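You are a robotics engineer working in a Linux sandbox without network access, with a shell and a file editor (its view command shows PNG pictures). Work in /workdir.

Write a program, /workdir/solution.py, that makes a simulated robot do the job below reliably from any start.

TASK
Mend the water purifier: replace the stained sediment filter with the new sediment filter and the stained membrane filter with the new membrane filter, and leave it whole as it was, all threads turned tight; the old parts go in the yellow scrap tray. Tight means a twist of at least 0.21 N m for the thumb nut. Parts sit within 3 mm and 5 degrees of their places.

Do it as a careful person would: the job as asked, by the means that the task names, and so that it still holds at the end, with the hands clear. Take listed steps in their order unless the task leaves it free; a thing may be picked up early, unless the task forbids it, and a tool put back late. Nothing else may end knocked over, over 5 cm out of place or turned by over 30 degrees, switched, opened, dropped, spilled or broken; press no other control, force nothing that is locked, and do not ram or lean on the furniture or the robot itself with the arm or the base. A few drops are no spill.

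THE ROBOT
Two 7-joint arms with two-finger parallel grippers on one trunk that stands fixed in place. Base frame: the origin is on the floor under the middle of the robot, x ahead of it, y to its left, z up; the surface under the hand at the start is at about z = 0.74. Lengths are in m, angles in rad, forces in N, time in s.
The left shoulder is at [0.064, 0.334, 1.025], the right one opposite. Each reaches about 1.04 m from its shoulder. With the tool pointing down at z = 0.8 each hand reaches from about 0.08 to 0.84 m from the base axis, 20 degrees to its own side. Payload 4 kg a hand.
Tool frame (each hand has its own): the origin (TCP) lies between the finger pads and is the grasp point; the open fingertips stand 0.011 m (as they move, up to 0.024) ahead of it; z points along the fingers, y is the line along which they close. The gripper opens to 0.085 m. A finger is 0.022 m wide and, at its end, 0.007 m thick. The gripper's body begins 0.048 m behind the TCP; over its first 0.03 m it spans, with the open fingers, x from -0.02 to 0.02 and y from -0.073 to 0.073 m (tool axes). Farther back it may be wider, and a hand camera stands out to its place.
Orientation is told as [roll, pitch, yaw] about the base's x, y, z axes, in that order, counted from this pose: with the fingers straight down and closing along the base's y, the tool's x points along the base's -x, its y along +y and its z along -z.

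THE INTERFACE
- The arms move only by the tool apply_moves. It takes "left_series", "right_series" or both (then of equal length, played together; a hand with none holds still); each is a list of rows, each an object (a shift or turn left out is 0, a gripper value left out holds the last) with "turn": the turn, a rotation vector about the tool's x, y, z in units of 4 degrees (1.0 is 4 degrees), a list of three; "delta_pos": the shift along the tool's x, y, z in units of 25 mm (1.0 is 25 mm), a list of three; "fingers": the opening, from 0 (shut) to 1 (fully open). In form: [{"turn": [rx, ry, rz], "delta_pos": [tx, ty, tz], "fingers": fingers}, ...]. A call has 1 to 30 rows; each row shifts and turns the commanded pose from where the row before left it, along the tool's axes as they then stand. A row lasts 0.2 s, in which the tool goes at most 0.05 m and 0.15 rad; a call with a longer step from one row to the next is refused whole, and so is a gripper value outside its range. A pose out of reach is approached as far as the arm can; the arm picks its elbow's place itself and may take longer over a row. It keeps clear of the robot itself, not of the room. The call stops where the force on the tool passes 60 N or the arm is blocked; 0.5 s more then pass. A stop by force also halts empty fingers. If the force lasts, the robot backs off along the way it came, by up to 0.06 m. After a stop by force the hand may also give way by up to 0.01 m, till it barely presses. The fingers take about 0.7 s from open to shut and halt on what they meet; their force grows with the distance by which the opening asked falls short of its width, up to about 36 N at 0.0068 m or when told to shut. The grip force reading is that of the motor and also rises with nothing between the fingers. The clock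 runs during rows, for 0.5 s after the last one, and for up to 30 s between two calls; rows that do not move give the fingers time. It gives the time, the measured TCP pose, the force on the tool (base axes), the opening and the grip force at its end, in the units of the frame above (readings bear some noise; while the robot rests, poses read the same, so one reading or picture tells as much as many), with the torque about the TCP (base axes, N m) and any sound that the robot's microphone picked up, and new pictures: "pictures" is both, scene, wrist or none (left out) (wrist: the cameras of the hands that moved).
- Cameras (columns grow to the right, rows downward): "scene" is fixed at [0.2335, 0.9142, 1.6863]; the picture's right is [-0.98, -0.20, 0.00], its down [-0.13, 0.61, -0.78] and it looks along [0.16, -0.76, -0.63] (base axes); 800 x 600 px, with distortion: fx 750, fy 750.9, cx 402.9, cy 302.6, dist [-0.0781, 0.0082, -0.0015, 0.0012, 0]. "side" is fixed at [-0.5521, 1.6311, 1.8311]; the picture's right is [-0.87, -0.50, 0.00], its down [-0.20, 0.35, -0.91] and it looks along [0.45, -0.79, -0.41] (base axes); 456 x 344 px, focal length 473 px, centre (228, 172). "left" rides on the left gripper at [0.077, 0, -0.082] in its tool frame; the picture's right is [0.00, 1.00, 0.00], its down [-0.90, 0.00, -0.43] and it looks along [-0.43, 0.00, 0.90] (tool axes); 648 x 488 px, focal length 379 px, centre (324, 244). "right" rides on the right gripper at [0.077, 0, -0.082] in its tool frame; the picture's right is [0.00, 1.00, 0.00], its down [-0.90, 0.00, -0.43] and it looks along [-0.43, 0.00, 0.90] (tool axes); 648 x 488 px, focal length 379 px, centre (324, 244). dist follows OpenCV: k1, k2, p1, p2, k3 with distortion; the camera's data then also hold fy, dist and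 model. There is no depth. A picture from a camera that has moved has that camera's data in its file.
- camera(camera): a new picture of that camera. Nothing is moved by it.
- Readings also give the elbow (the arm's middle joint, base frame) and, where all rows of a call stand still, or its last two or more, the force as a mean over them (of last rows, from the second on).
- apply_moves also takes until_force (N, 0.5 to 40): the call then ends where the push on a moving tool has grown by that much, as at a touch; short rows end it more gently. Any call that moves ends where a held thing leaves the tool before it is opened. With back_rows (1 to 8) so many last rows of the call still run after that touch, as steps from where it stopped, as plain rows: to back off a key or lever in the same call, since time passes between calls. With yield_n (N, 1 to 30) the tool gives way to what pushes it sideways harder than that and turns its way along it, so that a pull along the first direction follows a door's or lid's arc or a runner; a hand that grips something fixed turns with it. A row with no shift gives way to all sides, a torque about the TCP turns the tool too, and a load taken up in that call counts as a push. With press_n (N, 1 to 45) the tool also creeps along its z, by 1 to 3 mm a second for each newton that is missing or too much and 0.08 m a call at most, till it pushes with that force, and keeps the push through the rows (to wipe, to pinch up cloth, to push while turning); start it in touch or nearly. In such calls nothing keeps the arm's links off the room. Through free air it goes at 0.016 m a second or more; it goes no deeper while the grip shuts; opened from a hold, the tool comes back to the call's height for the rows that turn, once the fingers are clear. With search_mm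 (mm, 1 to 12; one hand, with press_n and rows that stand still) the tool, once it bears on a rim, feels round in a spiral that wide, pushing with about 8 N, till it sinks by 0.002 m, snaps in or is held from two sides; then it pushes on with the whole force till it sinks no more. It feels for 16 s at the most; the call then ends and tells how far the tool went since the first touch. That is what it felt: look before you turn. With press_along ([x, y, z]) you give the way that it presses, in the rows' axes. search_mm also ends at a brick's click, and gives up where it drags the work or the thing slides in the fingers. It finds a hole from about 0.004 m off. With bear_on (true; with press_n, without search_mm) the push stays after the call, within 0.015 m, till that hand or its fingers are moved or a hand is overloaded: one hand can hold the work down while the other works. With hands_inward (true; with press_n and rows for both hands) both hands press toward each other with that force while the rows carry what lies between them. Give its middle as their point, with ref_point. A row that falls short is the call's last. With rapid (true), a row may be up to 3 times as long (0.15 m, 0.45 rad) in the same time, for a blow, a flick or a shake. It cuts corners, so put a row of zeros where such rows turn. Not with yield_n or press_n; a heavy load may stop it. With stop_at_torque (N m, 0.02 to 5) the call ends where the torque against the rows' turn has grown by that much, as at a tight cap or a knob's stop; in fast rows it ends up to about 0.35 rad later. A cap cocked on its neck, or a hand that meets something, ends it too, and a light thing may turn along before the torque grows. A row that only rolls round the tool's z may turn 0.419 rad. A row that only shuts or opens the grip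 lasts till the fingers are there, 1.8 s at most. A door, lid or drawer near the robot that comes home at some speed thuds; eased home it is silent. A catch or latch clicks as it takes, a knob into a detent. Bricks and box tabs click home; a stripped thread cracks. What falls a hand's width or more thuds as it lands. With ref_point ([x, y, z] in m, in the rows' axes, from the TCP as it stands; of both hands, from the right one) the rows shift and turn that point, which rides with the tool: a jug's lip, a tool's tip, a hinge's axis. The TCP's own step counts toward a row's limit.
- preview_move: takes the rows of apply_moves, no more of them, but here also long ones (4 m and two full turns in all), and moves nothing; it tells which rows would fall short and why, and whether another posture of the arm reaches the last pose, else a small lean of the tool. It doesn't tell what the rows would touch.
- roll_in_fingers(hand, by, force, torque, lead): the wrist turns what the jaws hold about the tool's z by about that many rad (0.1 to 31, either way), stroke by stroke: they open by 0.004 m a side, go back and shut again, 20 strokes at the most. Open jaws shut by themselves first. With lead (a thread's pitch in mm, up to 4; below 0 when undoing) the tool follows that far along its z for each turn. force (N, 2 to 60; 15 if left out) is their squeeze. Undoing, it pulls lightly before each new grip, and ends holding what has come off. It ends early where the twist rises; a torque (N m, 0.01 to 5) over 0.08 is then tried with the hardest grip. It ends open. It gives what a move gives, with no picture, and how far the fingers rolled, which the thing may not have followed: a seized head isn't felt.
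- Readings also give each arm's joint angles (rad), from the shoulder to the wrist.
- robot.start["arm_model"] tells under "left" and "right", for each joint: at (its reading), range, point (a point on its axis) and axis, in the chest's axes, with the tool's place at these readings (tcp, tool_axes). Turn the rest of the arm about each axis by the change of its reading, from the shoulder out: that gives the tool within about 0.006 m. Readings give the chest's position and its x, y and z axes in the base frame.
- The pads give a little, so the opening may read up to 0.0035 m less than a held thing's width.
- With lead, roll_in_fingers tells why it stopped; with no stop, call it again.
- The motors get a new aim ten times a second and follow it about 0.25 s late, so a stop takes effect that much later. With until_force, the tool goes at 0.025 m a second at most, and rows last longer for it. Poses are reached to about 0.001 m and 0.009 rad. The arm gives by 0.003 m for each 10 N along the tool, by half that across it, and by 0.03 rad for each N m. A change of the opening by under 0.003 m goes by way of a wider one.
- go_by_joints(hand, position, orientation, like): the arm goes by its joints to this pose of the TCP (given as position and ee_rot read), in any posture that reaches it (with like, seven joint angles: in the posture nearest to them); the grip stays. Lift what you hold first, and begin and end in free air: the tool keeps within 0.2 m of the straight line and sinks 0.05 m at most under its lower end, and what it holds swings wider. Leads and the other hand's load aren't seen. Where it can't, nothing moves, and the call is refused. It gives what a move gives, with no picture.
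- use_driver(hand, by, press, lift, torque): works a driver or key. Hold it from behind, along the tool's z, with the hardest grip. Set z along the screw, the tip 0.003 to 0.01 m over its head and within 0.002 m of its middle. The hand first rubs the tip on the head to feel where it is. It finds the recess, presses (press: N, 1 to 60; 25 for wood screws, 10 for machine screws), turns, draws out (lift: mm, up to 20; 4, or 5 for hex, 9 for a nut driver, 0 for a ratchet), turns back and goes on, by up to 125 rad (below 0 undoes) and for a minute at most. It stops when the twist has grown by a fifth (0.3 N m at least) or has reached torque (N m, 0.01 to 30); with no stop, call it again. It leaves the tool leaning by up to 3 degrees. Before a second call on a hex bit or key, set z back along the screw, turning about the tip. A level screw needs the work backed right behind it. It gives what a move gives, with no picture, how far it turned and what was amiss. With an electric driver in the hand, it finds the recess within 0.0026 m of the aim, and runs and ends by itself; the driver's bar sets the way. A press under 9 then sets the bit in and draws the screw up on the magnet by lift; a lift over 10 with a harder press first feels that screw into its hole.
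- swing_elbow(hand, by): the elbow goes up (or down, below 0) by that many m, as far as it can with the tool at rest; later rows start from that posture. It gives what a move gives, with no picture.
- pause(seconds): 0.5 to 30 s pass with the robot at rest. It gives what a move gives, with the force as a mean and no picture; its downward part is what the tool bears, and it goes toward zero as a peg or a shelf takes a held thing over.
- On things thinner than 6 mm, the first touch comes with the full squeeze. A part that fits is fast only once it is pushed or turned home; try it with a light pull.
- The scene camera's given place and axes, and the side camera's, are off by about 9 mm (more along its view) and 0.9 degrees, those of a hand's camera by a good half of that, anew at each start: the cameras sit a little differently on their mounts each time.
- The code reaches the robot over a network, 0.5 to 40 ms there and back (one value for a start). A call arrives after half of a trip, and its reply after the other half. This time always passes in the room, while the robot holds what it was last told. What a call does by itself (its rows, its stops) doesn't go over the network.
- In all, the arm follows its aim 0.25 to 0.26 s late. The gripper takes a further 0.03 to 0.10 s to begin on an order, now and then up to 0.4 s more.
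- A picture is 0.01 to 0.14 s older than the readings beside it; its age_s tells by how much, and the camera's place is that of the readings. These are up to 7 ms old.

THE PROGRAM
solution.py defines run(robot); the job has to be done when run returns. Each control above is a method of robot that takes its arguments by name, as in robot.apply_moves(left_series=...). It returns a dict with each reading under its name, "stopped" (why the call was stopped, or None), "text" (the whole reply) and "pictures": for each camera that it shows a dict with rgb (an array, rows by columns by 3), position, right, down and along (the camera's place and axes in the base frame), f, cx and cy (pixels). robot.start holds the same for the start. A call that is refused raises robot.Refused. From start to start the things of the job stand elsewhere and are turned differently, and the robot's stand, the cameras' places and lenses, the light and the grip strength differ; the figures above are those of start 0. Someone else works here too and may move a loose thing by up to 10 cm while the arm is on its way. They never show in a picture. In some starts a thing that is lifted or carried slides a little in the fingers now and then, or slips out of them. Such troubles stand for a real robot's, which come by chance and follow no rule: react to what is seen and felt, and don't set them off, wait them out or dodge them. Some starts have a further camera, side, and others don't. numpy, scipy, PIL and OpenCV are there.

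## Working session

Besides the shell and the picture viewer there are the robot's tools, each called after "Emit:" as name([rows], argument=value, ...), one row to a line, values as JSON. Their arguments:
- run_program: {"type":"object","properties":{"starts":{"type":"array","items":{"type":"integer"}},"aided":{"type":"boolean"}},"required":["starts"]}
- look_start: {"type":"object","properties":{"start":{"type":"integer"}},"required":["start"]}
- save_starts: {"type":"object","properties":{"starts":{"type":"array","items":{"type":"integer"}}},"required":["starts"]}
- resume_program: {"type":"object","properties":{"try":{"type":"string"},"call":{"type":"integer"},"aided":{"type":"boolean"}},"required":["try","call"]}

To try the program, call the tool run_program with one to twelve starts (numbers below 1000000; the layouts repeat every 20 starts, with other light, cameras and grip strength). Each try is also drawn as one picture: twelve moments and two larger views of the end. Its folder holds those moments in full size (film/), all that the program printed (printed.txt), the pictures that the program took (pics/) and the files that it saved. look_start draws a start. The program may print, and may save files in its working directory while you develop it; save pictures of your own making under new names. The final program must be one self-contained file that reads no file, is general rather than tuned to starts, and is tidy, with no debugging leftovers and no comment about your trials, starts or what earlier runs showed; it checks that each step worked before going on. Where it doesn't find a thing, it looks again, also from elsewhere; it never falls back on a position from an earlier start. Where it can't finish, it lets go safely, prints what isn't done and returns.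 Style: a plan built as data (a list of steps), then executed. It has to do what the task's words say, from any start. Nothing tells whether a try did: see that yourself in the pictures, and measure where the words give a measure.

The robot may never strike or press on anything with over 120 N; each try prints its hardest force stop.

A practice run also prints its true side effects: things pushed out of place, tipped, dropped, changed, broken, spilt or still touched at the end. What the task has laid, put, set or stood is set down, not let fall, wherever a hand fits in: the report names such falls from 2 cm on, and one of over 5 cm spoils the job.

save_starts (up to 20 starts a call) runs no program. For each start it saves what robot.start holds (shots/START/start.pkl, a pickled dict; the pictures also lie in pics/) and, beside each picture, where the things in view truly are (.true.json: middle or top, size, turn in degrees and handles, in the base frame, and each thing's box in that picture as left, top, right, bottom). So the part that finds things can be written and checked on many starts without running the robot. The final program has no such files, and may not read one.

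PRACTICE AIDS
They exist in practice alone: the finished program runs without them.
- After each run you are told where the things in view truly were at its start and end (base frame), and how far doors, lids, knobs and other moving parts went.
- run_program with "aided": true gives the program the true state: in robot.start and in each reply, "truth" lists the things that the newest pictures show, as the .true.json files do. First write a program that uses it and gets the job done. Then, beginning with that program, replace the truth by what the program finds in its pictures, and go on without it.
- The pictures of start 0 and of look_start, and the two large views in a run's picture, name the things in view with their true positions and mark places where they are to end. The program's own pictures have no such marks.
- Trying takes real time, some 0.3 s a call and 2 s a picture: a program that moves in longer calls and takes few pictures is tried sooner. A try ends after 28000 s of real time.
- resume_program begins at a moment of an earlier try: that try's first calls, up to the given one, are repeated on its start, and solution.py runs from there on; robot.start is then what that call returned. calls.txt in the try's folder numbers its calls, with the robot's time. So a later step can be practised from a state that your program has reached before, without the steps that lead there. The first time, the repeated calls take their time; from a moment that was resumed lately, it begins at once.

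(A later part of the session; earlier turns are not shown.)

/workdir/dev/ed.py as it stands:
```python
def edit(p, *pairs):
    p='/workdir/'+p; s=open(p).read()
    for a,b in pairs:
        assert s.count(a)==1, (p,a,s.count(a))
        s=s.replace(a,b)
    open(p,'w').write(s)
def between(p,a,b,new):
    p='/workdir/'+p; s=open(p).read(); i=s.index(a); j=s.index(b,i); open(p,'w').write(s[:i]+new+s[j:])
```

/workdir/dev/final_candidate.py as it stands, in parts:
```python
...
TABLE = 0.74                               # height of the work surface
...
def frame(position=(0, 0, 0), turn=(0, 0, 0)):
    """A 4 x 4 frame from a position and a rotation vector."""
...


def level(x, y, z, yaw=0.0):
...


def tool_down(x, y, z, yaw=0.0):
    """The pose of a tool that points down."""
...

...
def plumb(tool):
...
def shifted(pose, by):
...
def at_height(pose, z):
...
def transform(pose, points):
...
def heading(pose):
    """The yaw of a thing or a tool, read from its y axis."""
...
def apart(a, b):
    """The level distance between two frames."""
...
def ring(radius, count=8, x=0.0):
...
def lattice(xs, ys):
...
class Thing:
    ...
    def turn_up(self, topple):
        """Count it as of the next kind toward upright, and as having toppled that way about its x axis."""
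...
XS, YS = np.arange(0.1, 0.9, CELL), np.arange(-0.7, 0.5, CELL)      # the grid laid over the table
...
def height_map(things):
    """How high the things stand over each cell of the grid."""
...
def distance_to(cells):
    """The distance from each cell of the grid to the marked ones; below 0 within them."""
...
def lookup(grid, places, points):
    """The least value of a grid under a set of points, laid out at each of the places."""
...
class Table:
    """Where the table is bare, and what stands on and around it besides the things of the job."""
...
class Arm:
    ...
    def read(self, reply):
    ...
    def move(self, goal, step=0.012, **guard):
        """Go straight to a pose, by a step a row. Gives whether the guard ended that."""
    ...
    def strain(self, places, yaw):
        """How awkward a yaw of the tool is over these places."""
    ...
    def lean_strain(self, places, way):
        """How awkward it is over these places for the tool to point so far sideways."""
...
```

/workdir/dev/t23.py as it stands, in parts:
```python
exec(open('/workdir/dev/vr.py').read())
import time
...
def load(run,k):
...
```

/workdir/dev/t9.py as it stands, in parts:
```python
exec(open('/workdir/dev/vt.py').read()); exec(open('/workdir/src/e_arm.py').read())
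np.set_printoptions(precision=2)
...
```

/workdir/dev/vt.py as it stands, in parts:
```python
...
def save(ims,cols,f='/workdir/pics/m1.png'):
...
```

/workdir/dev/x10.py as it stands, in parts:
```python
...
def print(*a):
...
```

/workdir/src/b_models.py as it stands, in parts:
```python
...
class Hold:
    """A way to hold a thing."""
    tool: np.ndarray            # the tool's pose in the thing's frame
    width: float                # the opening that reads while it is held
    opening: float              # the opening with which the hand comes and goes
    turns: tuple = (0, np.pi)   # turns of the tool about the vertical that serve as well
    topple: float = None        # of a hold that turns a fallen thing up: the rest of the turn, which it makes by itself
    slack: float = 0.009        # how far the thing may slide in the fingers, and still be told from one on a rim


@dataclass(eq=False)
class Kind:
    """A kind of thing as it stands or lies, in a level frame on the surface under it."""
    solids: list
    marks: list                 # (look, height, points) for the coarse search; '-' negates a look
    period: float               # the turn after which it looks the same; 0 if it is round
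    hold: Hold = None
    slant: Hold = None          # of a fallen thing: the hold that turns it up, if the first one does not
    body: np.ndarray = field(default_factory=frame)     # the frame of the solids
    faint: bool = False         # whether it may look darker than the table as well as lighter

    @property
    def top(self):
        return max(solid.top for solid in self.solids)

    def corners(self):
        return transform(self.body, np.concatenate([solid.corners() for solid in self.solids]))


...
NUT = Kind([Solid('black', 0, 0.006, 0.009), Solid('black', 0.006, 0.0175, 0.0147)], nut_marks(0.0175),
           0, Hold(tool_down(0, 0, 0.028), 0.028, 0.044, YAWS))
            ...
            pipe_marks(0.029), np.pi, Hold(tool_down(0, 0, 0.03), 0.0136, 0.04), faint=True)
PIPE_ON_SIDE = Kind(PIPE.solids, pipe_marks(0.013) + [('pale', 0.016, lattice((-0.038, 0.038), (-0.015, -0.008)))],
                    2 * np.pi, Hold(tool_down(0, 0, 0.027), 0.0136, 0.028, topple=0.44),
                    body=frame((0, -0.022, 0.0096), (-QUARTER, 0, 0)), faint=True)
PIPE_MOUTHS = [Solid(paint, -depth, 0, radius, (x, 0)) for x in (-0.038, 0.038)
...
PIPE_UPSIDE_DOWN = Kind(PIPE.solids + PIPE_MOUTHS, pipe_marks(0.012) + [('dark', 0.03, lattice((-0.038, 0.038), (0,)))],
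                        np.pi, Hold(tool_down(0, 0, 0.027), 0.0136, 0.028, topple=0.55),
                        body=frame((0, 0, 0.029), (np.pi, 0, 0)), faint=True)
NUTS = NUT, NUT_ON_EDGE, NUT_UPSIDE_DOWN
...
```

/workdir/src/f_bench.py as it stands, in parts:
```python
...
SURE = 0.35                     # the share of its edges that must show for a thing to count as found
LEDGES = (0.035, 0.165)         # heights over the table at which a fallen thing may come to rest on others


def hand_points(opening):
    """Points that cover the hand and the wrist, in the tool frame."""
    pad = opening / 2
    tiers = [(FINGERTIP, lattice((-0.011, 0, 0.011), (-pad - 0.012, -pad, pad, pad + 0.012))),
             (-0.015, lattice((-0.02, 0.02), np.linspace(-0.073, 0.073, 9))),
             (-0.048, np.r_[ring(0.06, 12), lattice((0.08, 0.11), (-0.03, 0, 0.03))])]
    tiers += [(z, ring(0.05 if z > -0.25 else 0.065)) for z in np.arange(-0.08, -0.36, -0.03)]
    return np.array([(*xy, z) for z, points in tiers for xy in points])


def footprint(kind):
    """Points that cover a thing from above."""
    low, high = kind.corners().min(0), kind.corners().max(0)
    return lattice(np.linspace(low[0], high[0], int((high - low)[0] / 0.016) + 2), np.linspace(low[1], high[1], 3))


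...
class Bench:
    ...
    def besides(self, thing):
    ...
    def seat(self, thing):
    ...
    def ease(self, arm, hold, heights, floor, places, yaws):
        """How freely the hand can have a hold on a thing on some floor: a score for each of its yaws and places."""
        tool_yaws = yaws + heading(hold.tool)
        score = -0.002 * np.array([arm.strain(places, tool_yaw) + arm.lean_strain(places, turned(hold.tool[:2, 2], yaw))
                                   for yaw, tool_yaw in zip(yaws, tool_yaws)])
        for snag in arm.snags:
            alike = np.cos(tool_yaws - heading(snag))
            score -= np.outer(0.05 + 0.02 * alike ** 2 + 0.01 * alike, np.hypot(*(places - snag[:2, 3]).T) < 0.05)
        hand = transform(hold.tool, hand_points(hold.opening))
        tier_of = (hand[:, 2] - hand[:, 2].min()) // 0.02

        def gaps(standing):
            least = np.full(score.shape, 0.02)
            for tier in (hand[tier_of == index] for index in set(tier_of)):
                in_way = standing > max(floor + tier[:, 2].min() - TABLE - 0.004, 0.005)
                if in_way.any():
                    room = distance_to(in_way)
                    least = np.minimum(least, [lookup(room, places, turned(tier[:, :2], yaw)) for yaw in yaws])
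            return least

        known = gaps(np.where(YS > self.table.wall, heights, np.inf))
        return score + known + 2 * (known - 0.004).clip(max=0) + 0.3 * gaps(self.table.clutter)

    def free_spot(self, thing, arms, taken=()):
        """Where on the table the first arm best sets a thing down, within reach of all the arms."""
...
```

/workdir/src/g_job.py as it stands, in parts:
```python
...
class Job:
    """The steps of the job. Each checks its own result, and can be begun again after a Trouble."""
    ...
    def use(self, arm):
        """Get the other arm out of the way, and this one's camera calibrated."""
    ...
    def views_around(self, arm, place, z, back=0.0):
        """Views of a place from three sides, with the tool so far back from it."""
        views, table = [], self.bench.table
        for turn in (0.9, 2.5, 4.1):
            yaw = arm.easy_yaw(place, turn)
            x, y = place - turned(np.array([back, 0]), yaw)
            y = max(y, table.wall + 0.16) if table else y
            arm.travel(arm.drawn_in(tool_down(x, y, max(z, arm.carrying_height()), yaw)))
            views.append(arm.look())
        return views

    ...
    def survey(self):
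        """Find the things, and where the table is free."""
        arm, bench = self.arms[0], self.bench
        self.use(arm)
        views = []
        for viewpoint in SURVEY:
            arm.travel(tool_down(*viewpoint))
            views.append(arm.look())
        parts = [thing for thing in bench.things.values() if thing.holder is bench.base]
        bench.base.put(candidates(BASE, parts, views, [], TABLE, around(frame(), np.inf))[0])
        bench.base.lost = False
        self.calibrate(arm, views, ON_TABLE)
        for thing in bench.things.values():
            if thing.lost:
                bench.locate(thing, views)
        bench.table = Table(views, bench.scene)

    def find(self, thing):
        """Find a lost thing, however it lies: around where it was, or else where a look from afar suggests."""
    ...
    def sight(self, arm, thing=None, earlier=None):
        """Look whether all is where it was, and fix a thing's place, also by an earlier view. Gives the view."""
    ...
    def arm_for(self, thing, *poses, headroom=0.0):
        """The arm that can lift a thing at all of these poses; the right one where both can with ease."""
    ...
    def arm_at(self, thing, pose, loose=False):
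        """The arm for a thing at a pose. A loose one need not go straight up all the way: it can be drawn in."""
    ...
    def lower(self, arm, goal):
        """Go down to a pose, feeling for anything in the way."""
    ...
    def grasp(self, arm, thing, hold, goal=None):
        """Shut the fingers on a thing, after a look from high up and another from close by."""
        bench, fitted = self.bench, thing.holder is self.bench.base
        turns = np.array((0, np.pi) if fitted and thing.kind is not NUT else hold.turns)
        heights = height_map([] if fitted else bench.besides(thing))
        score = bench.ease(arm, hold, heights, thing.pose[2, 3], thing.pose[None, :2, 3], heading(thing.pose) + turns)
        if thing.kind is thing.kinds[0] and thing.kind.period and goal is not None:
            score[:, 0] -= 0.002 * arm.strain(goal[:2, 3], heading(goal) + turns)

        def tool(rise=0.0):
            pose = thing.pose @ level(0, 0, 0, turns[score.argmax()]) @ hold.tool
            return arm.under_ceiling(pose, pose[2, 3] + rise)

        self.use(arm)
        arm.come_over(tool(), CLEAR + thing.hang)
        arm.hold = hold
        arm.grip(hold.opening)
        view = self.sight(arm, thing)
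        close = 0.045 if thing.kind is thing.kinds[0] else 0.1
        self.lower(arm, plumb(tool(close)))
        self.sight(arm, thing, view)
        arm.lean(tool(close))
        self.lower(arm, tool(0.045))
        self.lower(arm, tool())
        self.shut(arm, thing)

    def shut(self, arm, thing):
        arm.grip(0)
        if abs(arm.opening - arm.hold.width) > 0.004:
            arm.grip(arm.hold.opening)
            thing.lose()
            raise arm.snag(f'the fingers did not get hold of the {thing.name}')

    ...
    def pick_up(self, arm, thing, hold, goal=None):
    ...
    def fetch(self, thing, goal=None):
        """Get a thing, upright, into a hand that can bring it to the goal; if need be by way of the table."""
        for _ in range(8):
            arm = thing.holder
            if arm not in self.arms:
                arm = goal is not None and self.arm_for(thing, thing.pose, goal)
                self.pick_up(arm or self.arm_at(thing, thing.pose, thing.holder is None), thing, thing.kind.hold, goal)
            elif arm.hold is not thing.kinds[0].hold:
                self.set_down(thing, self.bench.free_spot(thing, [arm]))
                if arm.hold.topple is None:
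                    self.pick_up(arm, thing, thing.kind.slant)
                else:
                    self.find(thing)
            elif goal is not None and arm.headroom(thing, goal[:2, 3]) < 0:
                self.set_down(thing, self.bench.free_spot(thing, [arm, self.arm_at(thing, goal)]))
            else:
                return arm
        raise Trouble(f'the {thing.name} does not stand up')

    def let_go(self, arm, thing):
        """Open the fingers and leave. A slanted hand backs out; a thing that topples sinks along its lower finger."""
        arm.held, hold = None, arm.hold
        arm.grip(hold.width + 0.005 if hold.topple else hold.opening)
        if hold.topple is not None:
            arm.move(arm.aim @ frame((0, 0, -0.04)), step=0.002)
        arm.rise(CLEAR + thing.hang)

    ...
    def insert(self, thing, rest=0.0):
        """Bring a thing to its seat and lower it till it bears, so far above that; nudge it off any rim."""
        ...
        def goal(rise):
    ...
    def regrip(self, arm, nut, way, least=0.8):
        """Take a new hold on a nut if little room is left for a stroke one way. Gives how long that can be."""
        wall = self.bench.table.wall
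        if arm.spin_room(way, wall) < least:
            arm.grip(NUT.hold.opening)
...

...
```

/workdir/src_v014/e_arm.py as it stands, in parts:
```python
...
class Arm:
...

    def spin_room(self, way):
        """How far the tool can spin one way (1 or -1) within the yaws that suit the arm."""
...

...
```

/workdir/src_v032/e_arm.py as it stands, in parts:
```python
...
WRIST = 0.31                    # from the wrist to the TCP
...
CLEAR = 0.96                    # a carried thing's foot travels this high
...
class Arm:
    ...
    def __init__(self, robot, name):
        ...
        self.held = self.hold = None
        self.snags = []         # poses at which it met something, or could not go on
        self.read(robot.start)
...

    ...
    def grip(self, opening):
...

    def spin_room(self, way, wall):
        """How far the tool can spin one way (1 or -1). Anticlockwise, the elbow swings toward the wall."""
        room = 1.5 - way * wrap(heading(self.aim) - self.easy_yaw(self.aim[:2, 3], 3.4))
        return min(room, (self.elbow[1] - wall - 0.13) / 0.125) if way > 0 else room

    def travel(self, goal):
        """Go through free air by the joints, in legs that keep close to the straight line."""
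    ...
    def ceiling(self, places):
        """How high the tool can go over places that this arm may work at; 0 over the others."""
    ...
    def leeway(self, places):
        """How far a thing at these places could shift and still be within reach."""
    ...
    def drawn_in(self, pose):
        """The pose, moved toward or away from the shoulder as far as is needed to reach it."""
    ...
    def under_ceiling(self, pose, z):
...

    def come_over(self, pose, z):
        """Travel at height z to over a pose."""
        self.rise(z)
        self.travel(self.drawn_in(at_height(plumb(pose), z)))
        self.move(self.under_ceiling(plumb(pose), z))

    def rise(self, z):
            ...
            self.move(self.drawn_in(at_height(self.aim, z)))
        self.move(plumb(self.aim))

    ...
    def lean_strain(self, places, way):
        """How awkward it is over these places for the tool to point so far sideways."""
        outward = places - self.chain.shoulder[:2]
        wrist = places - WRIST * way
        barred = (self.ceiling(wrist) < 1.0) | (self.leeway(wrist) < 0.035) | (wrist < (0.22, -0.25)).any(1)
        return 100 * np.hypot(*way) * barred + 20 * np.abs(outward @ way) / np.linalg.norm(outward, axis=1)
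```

```bash
cd /workdir; cat > /tmp/e.py <<'E'
import sys; sys.path.insert(0,'/workdir/dev')
from ed import *
edit('src/g_job.py', ("            arm.move(arm.aim @ frame((0, 0, -0.04)), step=0.002)\n","            arm.move(shifted(arm.aim, (*-0.045 * arm.aim[:2, 2], 0)), step=0.002)\n"))
E
python3 /tmp/e.py; cat > dev/t38.py <<'E'
exec(open('/workdir/dev/t23.py').read().split("if __name__")[0])
ims=[]
for r in sorted(glob.glob('/workdir/runs/032_*'))+sorted(glob.glob('/workdir/runs/027_*')):
    r=r.split('/')[-1]; out=[]
    for k,n in ((2,'second pipe'),(18,'second pipe')):
        try: B,arms=load(r,k)
        except FileNotFoundError: continue
        t=B.things[n]; tb=B.table
        for arm in arms:
            t.kind=t.kinds[1]; t.holder=arm; arm.hold=t.kind.hold; t.local=np.linalg.inv(arm.hold.tool); t.turn_up(arm.hold.topple)
            sp=B.free_spot(t,[arm]); tool=sp@np.linalg.inv(t.local); h=transform(tool,hand_points(0.02)); H=height_map(B.besides(t))
            gap=min(lookup(distance_to(H>max(p[2]-TABLE-.004,.005)),p[None,:2],np.zeros((1,2)))[0] for p in h[::3] if p[2]<0.93)
            out.append('%d%s gap %4.0f strain %3.0f %3.0f'%(k,arm.name[0],gap*1000,arm.lean_strain(sp[None,:2,3],tool[:2,2])[0],arm.strain(sp[:2,3],heading(tool))))
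    print(r,*out,sep=' | ',flush=True)
E
OMP_NUM_THREADS=1 timeout 570 python3 dev/t38.py
```

```text
032_start101 | 2r gap   16 strain   4   1 | 2l gap   69 strain   6   2 | 18r gap   62 strain   1   1 | 18l gap   46 strain   8   4
032_start102 | 2r gap    7 strain   9   1 | 2l gap   87 strain   6   2 | 18r gap   54 strain   4   1 | 18l gap   87 strain   6   2
032_start104 | 2r gap   42 strain   1   1 | 2l gap   74 strain   1   1 | 18r gap   42 strain   1   1 | 18l gap   30 strain   1   1
032_start105 | 2r gap   20 strain   7   2 | 2l gap   17 strain  15   2 | 18r gap   20 strain   7   2 | 18l gap   22 strain   3   1
032_start107 | 2r gap   45 strain   4   1 | 2l gap   38 strain   7   2 | 18r gap   53 strain   4   1 | 18l gap   23 strain   3   1
032_start108 | 2r gap   19 strain   1   1 | 2l gap   40 strain   2   1 | 18r gap   54 strain   4   1 | 18l gap   40 strain   2   1
032_start109 | 2r gap   17 strain   4   1 | 2l gap   50 strain   3   1 | 18r gap   73 strain   0   1 | 18l gap   51 strain   3   1
032_start110 | 2r gap   20 strain   0   1 | 2l gap   32 strain   3   1 | 18r gap   64 strain   0   1 | 18l gap   35 strain   3   1
032_start111 | 2r gap   39 strain   1   1 | 2l gap   53 strain   2   1 | 18r gap   39 strain   1   1 | 18l gap   53 strain   2   1
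032_start112 | 2r gap   92 strain   0   1 | 2l gap   60 strain   0   1 | 18r gap   92 strain   0   1 | 18l gap   54 strain   0   1
032_start113 | 2r gap   30 strain   4   1 | 2l gap   70 strain   4   1 | 18r gap   27 strain   0   1 | 18l gap   72 strain   4   1
032_start117 | 2r gap    9 strain  14   1 | 2l gap   53 strain   1   1 | 18r gap   21 strain   7   4 | 18l gap   54 strain   4   1
027_start43 | 2r gap   34 strain   0   1 | 2l gap   39 strain   1   1 | 18r gap   70 strain   0   1 | 18l gap   39 strain   1   1
027_start46 | 2r gap   73 strain   0   1 | 2l gap  102 strain  10   2 | 18r gap   75 strain   0   1 | 18l gap   38 strain   9   4
027_start54 | 2r gap   25 strain   0   1 | 2l gap   72 strain   0   1 | 18r gap   66 strain   1   1 | 18l gap   97 strain   0   1
027_start55 | 2r gap   54 strain   1   1 | 2l gap   48 strain   3   1 | 18r gap   51 strain   1   1 | 18l gap   31 strain   2   1
027_start56 | 2r gap   15 strain   4   1 | 2l gap   52 strain   9   2
027_start58 | 2r gap    9 strain   3   1 | 2l gap   73 strain   1   1 | 18r gap   74 strain   2   1 | 18l gap   73 strain   1   1
027_start59 | 2r gap   48 strain   1   1 | 2l gap   47 strain   0   1 | 18r gap   44 strain   3   1 | 18l gap   17 strain   8   2
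027_start60 | 2r gap   24 strain   6   2 | 2l gap   42 strain   6   2 | 18r gap   66 strain   7   2 | 18l gap   45 strain   6   2
```

```bash
cd /workdir; cat > dev/t39.py <<'E'
exec(open('/workdir/dev/t23.py').read().split("if __name__")[0])
import os,sys
ims=[]
for r in sum([sorted(glob.glob('/workdir/runs/%s_*'%n)) for n in sys.argv[1:]],[]):
    r=r.split('/')[-1]
    V=[]
    try: f=open(f'/workdir/runs/{r}/views.pkl','rb')
    except: continue
    while True:
        try: V.append(pickle.load(f))
        except EOFError: break
    B,arms=load(r,1); tb=B.table
    for a,b in zip(V[9:],V[10:]):
        for n in a['things']:
            (h,l,*_),(h2,l2,*_)=a['things'][n],b['things'][n]
            if h is None and h2 is None and l is not None and l2 is not None and 0.012<apart(l,l2)<0.13:
                for name,(hh,ll,*_) in b['things'].items():
                    t=B.things[name]; t.holder=B.things.get(hh); t.local=ll; t.lost=hh in('left','right') or ll is None
                t=B.things[n]; H=height_map(B.besides(t)); M=height_map([t])>0; t.local=l; M0=height_map([t])>0
                print(r,a['n'],n,'moved %.0f'%(apart(l,l2)*1000),'gap before %.0f after %.0f'%(distance_to(H>0)[M0].min()*1000,distance_to(H>0)[M].min()*1000),'edge %.0f'%(distance_to(~tb.top)[M].min()*1000))
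                im=np.zeros(H.shape+(3,),'uint8')+60; im[tb.bare]=(200,200,200); im[tb.clutter>0]=(200,120,60); im[:,YS<tb.wall]=(255,0,0); im[H>0]=(0,0,255); im[M0]=(120,255,120); im[M]=(0,130,0)
                im=im[::-1,::-1][:-30, 50:-25].copy(); cv2.putText(im,r,(5,15),0,.5,(255,255,255)); ims.append(im)
save(ims,4)
E
OMP_NUM_THREADS=1 timeout 570 python3 dev/t39.py 022 026 027 031 032 033
```

```text
022_start27 500 first nut moved 80 gap before 45 after 8 edge 132
022_start28 396 second nut moved 97 gap before 39 after 27 edge 300
022_start29 354 second pipe moved 26 gap before 45 after 49 edge 12
022_start29 369 first pipe moved 110 gap before 49 after -12 edge 36
022_start31 668 second pipe moved 62 gap before 63 after 123 edge 81
022_start33 352 first pipe moved 21 gap before 45 after 39 edge 351
022_start33 358 first pipe moved 20 gap before 39 after 45 edge 357
022_start33 766 first pipe moved 25 gap before 45 after 54 edge 366
022_start33 772 first pipe moved 26 gap before 54 after 48 edge 357
022_start33 787 first pipe moved 24 gap before 45 after 54 edge 366
022_start33 793 first pipe moved 26 gap before 54 after 48 edge 357
022_start33 808 first pipe moved 24 gap before 48 after 54 edge 366
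022_start37 289 second pipe moved 16 gap before 36 after 52 edge 186
026_start1 366 new membrane filter moved 82 gap before 64 after 17 edge 177
026_start10 376 new membrane filter moved 27 gap before 27 after 28 edge 81
027_start56 292 clamp plate moved 36 gap before 33 after 33 edge -12
031_start10 54 purifier moved 78 gap before 45 after -25 edge 69
031_start10 70 purifier moved 79 gap before -25 after 48 edge 132
031_start10 77 scrap tray moved 86 gap before 48 after 9 edge 84
031_start10 112 scrap tray moved 81 gap before 9 after 39 edge 45
031_start10 122 new membrane filter moved 78 gap before 45 after 121 edge 3
031_start10 127 new membrane filter moved 78 gap before 121 after 45 edge 54
031_start13 159 second nut moved 20 gap before 83 after 78 edge 96
031_start13 451 second nut moved 87 gap before 69 after 135 edge 39
031_start3 270 clamp plate moved 15 gap before 30 after 24 edge 180
031_start6 42 purifier moved 86 gap before 4 after 36 edge 123
031_start6 73 purifier moved 78 gap before 36 after -15 edge 63
031_start6 116 purifier moved 79 gap before -15 after 36 edge 126
031_start6 123 scrap tray moved 86 gap before 36 after -17 edge 87
031_start6 156 scrap tray moved 86 gap before -17 after 36 edge 36
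031_start6 166 new membrane filter moved 78 gap before 68 after 87 edge 219
031_start6 184 new membrane filter moved 79 gap before 87 after 68 edge 270
031_start7 192 first pipe moved 15 gap before 53 after 38 edge 78
031_start9 132 second nut moved 19 gap before 78 after 77 edge 342
031_start9 158 second nut moved 15 gap before 80 after 84 edge 345
032_start101 776 second pipe moved 95 gap before 60 after 147 edge 42
032_start117 563 first nut moved 65 gap before 39 after 46 edge 294
033_start14 244 first pipe moved 129 gap before 60 after 127 edge -18
033_start9 125 second nut moved 19 gap before 68 after 62 edge 318
033_start9 161 second nut moved 16 gap before 77 after 80 edge 342
```

View /workdir/pics/m1.png

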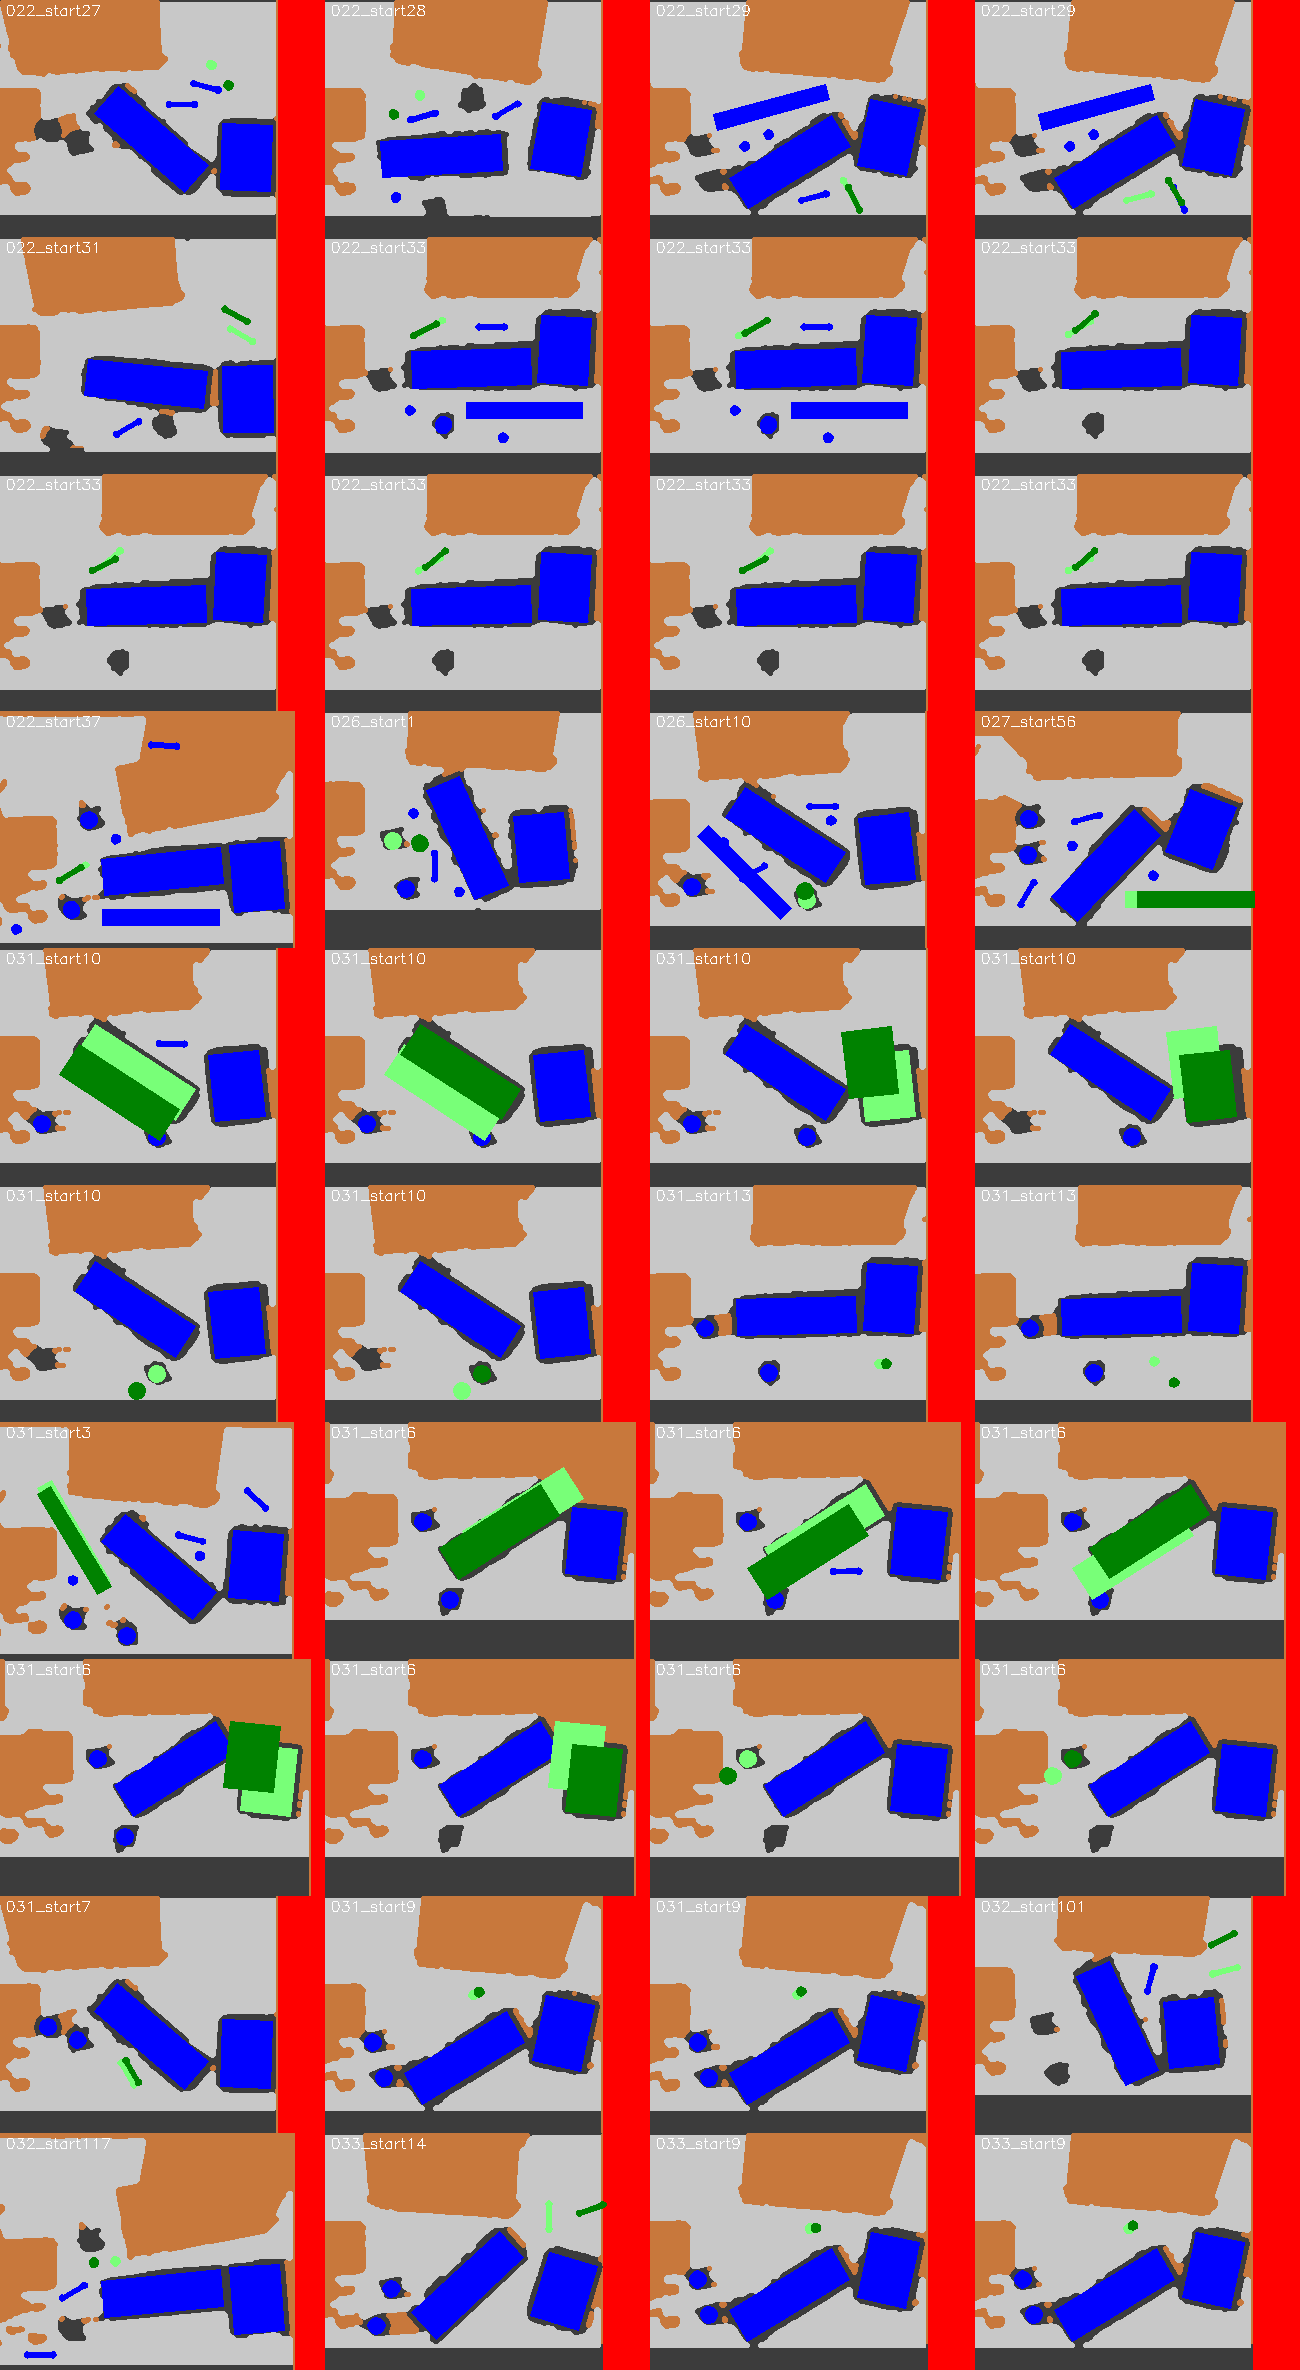

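```bash
cd /workdir; cp -r src src_v035; cat > /tmp/e.py <<'E'
import sys; sys.path.insert(0,'/workdir/dev')
from ed import *
edit('src/b_models.py',
 ("""and still be told from one on a rim
""",'''and still be told from one on a rim

    def leaning(self, roll, pitch):
        """The same hold for a tight place: less open, and leaning about the finger pads."""
        tool = self.tool @ frame((0, 0, 0.01), (roll, pitch, 0)) @ frame((0, 0, -0.01))
        return replace(self, tool=shifted(tool, (0, 0, 0.008 * np.hypot(roll, pitch))), opening=self.width + 0.01)
'''),
 ("the hold that turns it up, if the first one does not","the hold that turns it up"),
 ("""                    2 * np.pi, Hold(tool_down(0, 0, 0.027), 0.0136, 0.028, topple=0.44),
                    body=frame(""","""                    2 * np.pi, PIPE_FALLEN, replace(PIPE_FALLEN, turns=(0,), topple=0.44),
                    frame("""),
 ("PIPE_ON_SIDE = Kind(","PIPE_FALLEN = Hold(tool_down(0, 0, 0.027), 0.0136, 0.032)\nPIPE_ON_SIDE = Kind("),
 ("""np.pi, Hold(tool_down(0, 0, 0.027), 0.0136, 0.028, topple=0.55),
                        body=frame(""","""np.pi, PIPE_FALLEN, replace(PIPE_FALLEN, turns=(0,), topple=0.55),
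                        frame("""))
s=open('/workdir/src/b_models.py').read().replace("(0.0,)","(0,)")
f=open('/workdir/src/f_bench.py').read(); i=f.index('def hand_points'); j=f.index('def footprint')
hp=f[i:j].replace("ring(0.05 if","ring(0.055 if"); open('/workdir/src/f_bench.py','w').write(f[:i]+f[j:])
open('/workdir/src/b_models.py','w').write(s.rstrip('\n')+'\n\n\n'+hp)
edit('src/e_arm.py',
 ("""        self.snags = [] ""","""        self.wall = -np.inf     # the y of the wall on the right
        self.snags = [] """),
 ("def spin_room(self, way, wall):","def spin_room(self, way):"),("(self.elbow[1] - wall - 0.13)","(self.elbow[1] - self.wall - 0.13)"),
 ("""    def come_over(self, pose, z):
""",'''    def upright(self, pose):
        """The pose turned to point straight down, and moved as far off the wall as the hand then needs."""
        nearest = transform(plumb(pose), hand_points(self.opening))[:, 1].min()
        return shifted(plumb(pose), (0, max(self.wall - nearest, 0), 0))

    def come_over(self, pose, z):
'''),
 ("at_height(plumb(pose), z)))","at_height(self.upright(pose), z)))"),("self.under_ceiling(plumb(pose), z))","self.under_ceiling(self.upright(pose), z))"),
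 ("self.move(plumb(self.aim))","self.move(self.upright(self.aim))"),
 ("""        outward = places - self.chain.shoulder[:2]
        wrist = places - WRIST * way
        barred = (self.ceiling(wrist) < 1.0) | (self.leeway(wrist) < 0.035) | (wrist < (0.22, -0.25)).any(1)
        return 100 * np.hypot(*way) * barred +""","""        outward, wrist, lean = places - self.chain.shoulder[:2], places - WRIST * way, np.hypot(*way)
        cramped = (lean > 0.5) & (wrist < (0.22, -0.25)).any(1)
        barred = cramped | (self.ceiling(wrist) < 1.0) | (self.leeway(wrist) < 0.035)
        return 100 * lean * barred +"""))
edit('src/f_bench.py',
 ("        return score + known + 2 * (known - 0.004).clip(max=0) + 0.3 * gaps(self.table.clutter)\n",
  '''        score += known + 2 * (known - 0.004).clip(max=0) + 4 * (known + 0.004).clip(max=0)
        return score + 0.3 * gaps(self.table.clutter)

    def way_in(self, arm, thing, hold, goal):
        """How the hand best gets at a thing: by what hold, how far turned, and what hold it then has.

        In a tight place it leans. A thing that is gripped with a roll squares itself to the pads.
        """
        fitted = thing.holder is self.base
        turns = np.array((0, np.pi) if fitted and thing.kind is not NUT else hold.turns)
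        heights = height_map([] if fitted else self.besides(thing))
        options = [(0.0, hold, hold)]
        if hold is thing.kind.hold and not fitted:
            options.append((0.02, hold.leaning(0, 0), hold))
            for lean in LEANS:
                pitched, cost = hold.leaning(0, lean), 0.03 + 0.03 * abs(lean)
                options += [(cost, hold.leaning(lean, 0), hold)] if thing.kind.period else []
                options.append((cost + 0.01, pitched, pitched))
        best, choice = -np.inf, None
        for cost, coming, holding in options:
            if best + cost > 0.02:
                continue
            score = self.ease(arm, coming, heights, thing.pose[2, 3], thing.pose[None, :2, 3],
                              heading(thing.pose) + turns)[:, 0] - cost
            if thing.kind is thing.kinds[0] and thing.kind.period and goal is not None:
                score -= 0.002 * arm.strain(goal[:2, 3], heading(goal) + turns)
            if score.max() > best:
                best, choice = score.max(), (coming, turns[score.argmax()], holding)
        return choice
'''),
 ("LEDGES = ","LEANS = (-0.2, 0.2, -0.45, 0.45)\nLEDGES = "))
between('src/g_job.py',"        bench, fitted = self.bench, thing.holder is self.bench.base","    def shut(",'''        coming, turn, holding = self.bench.way_in(arm, thing, hold, goal)

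        def tool(rise=0.0):
            pose = thing.pose @ level(0, 0, 0, turn) @ coming.tool
            return arm.under_ceiling(pose, pose[2, 3] + rise)

        self.use(arm)
        arm.come_over(tool(), CLEAR + thing.hang)
        arm.hold = coming
        arm.grip(coming.opening)
        view = self.sight(arm, thing)
        close = 0.045 if thing.kind is thing.kinds[0] else 0.1
        if coming is not hold:
            arm.move(at_height(tool(), arm.aim[2, 3]))
        self.lower(arm, plumb(tool(close)) if coming is hold else tool(close))
        self.sight(arm, thing, view)
        arm.lean(tool(close))
        self.lower(arm, tool())
        self.shut(arm, thing)
        arm.hold = holding

''')
edit('src/g_job.py',
 ("        views, table = [], self.bench.table\n","        views = []\n"),
 ("""            y = max(y, table.wall + 0.16) if table else y
            arm.travel(arm.drawn_in(tool_down(x, y, max(z""","""            arm.travel(arm.drawn_in(tool_down(x, max(y, arm.wall + 0.16), max(z"""),
 ("        bench.table = Table(views, bench.scene)\n","        bench.table = Table(views, bench.scene)\n        arm.wall = bench.table.wall\n"),
 ("""                if arm.hold.topple is None:
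                    self.pick_up(arm, thing, thing.kind.slant)
                else:
                    self.find(thing)
""","""                if arm.hold.topple is not None:
                    self.find(thing)
                elif thing.kind.slant:
                    self.pick_up(arm, thing, thing.kind.slant)
"""),
 ("        wall = self.bench.table.wall\n",""))
s=open('/workdir/src/g_job.py').read().replace("way, wall)","way)"); open('/workdir/src/g_job.py','w').write(s)
E
python3 /tmp/e.py; dev/build.sh final; awk 'length>120{print FILENAME": "FNR": "length}' src/*.py
cat > dev/t40.py <<'E'
# Monte Carlo: parts moved at random; clearance of a truer hand model with the plain and with the chosen hold
exec(open('/workdir/dev/t23.py').read().split("if __name__")[0])
rng=np.random.default_rng(int(sys.argv[1]))
def true_hand(o):
    p=o/2; T=[(0.023,lattice((-.011,0,.011),(-p-.007,-p,p,p+.007))),(-0.005,lattice((-.011,0,.011),(-p-.012,p+.012))),(-.022,lattice((-.015,.015),(-p-.033,p+.033))),(-.048,lattice((-.02,.02),(-.05-p/2,0,.05+p/2))),
       (-.065,np.r_[lattice((-.02,.02),(-.06-p/3,.06+p/3)),lattice((.06,.1),(-.02,0,.02))])]+[(z,ring(.055,16)) for z in (-.095,-.13,-.16,-.25)]
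    return np.array([(*xy,z) for z,P in T for xy in P])
def clearance(B,t,hold,turn,H,cache):
    h=transform(t.pose@level(0,0,0,turn)@hold.tool,true_hand(hold.opening)); out=1
    levels=np.unique(H)
    for p in h:
        k=np.searchsorted(levels,max(p[2]-TABLE,.001))
        if k>=len(levels): continue
        if k not in cache: cache[k]=distance_to(H>=levels[k])
        out=min(out,lookup(cache[k],p[None,:2],np.zeros((1,2)))[0])
    return out
runs=(sorted(glob.glob('/workdir/runs/032_*'))+sorted(glob.glob('/workdir/runs/027_*')))[int(sys.argv[1])%2::2]
N=bad0=bad1=tight=0
for r in runs:
    r=r.split('/')[-1]
    for k,n in ((9,'new sediment filter'),(11,'new membrane filter'),(12,'clamp plate'),(13,'second nut'),(14,'first nut'),(18,'second pipe'),(19,'first pipe')):
        try: B,arms=load(r,k)
        except FileNotFoundError: continue
        t=B.things[n]; tb=B.table; tb.clutter[np.isinf(tb.clutter)]=.22; J=Job.__new__(Job); J.arms=arms; J.bench=B; home=t.local
        if t.holder: continue
        H=height_map(B.besides(t)); H[:,YS<tb.wall-.015]=9; cache={}
        for i in range(4):
            while i:
                a=rng.uniform(0,7); t.local=shifted(home@level(0,0,0,rng.uniform(-.25,.25)),np.array([np.cos(a),np.sin(a),0])*rng.uniform(.025,.1)); M=height_map([t])>0
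                if not (ndimage.binary_dilation(M)&((H>0)|~tb.top.any(1)[:,None])).any() and (tb.clutter[M]>0).mean()<.2: break
            try: arm=J.arm_for(t,t.pose,B.seat(t)) or J.arm_at(t,t.pose,True)
            except Trouble as e: print(r,e); continue
            keep=LEANS; c,turn,h=B.way_in(arm,t,t.kind.hold,B.seat(t)); g1=clearance(B,t,c,turn,H,cache); g0=g1
            if c is not t.kind.hold: g0=max(clearance(B,t,t.kind.hold,x,H,cache) for x in t.kind.hold.turns)
            if i: N+=1; bad0+=g0<0; bad1+=g1<0; tight+=c is not t.kind.hold
            if g1<0 or (i==0 and c is not t.kind.hold): print(r,n,i,'plain %.0f chosen %.0f lean %.2f'%(g0*1e3,g1*1e3,np.arccos(-c.tool[2,2])),'pitch' if h is not t.kind.hold else '','gap %.0f'%(1000*distance_to(H>0)[height_map([t])>0].min()),flush=True)
print(N,'bad before',bad0,'bad now',bad1,'tight',tight)
E
for k in 0 1; do OMP_NUM_THREADS=1 timeout 570 python3 dev/t40.py $k > /tmp/o$k 2>&1 & done; wait; cat /tmp/o0 /tmp/o1
```

```text
1591 solution.py
032_start104 no arm can lift the second nut at [ 0.3 -0.3]
032_start104 second pipe 3 plain -3 chosen -3 lean 0.00  gap 4
032_start109 second nut 3 plain -3 chosen -3 lean 0.00  gap 15
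032_start111 second pipe 1 plain -3 chosen -3 lean 0.00  gap 6
027_start54 no arm can lift the clamp plate at [ 0.8 -0.4]
027_start59 first nut 1 plain -6 chosen -6 lean 0.00  gap 9
199 bad before 7 bad now 4 tight 5
032_start108 first nut 3 plain -6 chosen -6 lean 0.00  gap 9
027_start58 second nut 1 plain -3 chosen -3 lean 0.00  gap 11
027_start60 no arm can lift the second nut at [ 0.8 -0.4]
027_start60 no arm can lift the second nut at [ 0.8 -0.5]
027_start60 no arm can lift the second nut at [ 0.8 -0.5]
207 bad before 6 bad now 2 tight 5
```

```bash
cd /workdir; ls; wc -l src/*; cat dev/build.sh; ls runs | tail -20
```

```text
dev
pics
runs
shots
solution.py
src
src_v014
src_v022
src_v026
src_v031
src_v032
src_v035
start0
   95 src/a_head.py
  269 src/b_models.py
  166 src/c_vision.py
  124 src/d_find.py
  248 src/e_arm.py
  224 src/f_bench.py
  465 src/g_job.py
 1591 total
#!/bin/bash
# build.sh [final] | build.sh dev [RESUME state file] [STOP index]
cd /workdir; cat src/*.py > solution.py
if [ "$1" != final ]; then cat dev/wrap.py >> solution.py; echo "RESUME, STOP = '$2', ${3:-0}" >> solution.py; fi
python3 -c "import ast;ast.parse(open('solution.py').read())" && wc -l solution.py
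032_start104
032_start105
032_start107
032_start108
032_start109
032_start110
032_start111
032_start112
032_start113
032_start117
033_start1
033_start102
033_start14
033_start15
033_start4
033_start6
033_start7
033_start9
034_start4
035_start4
```

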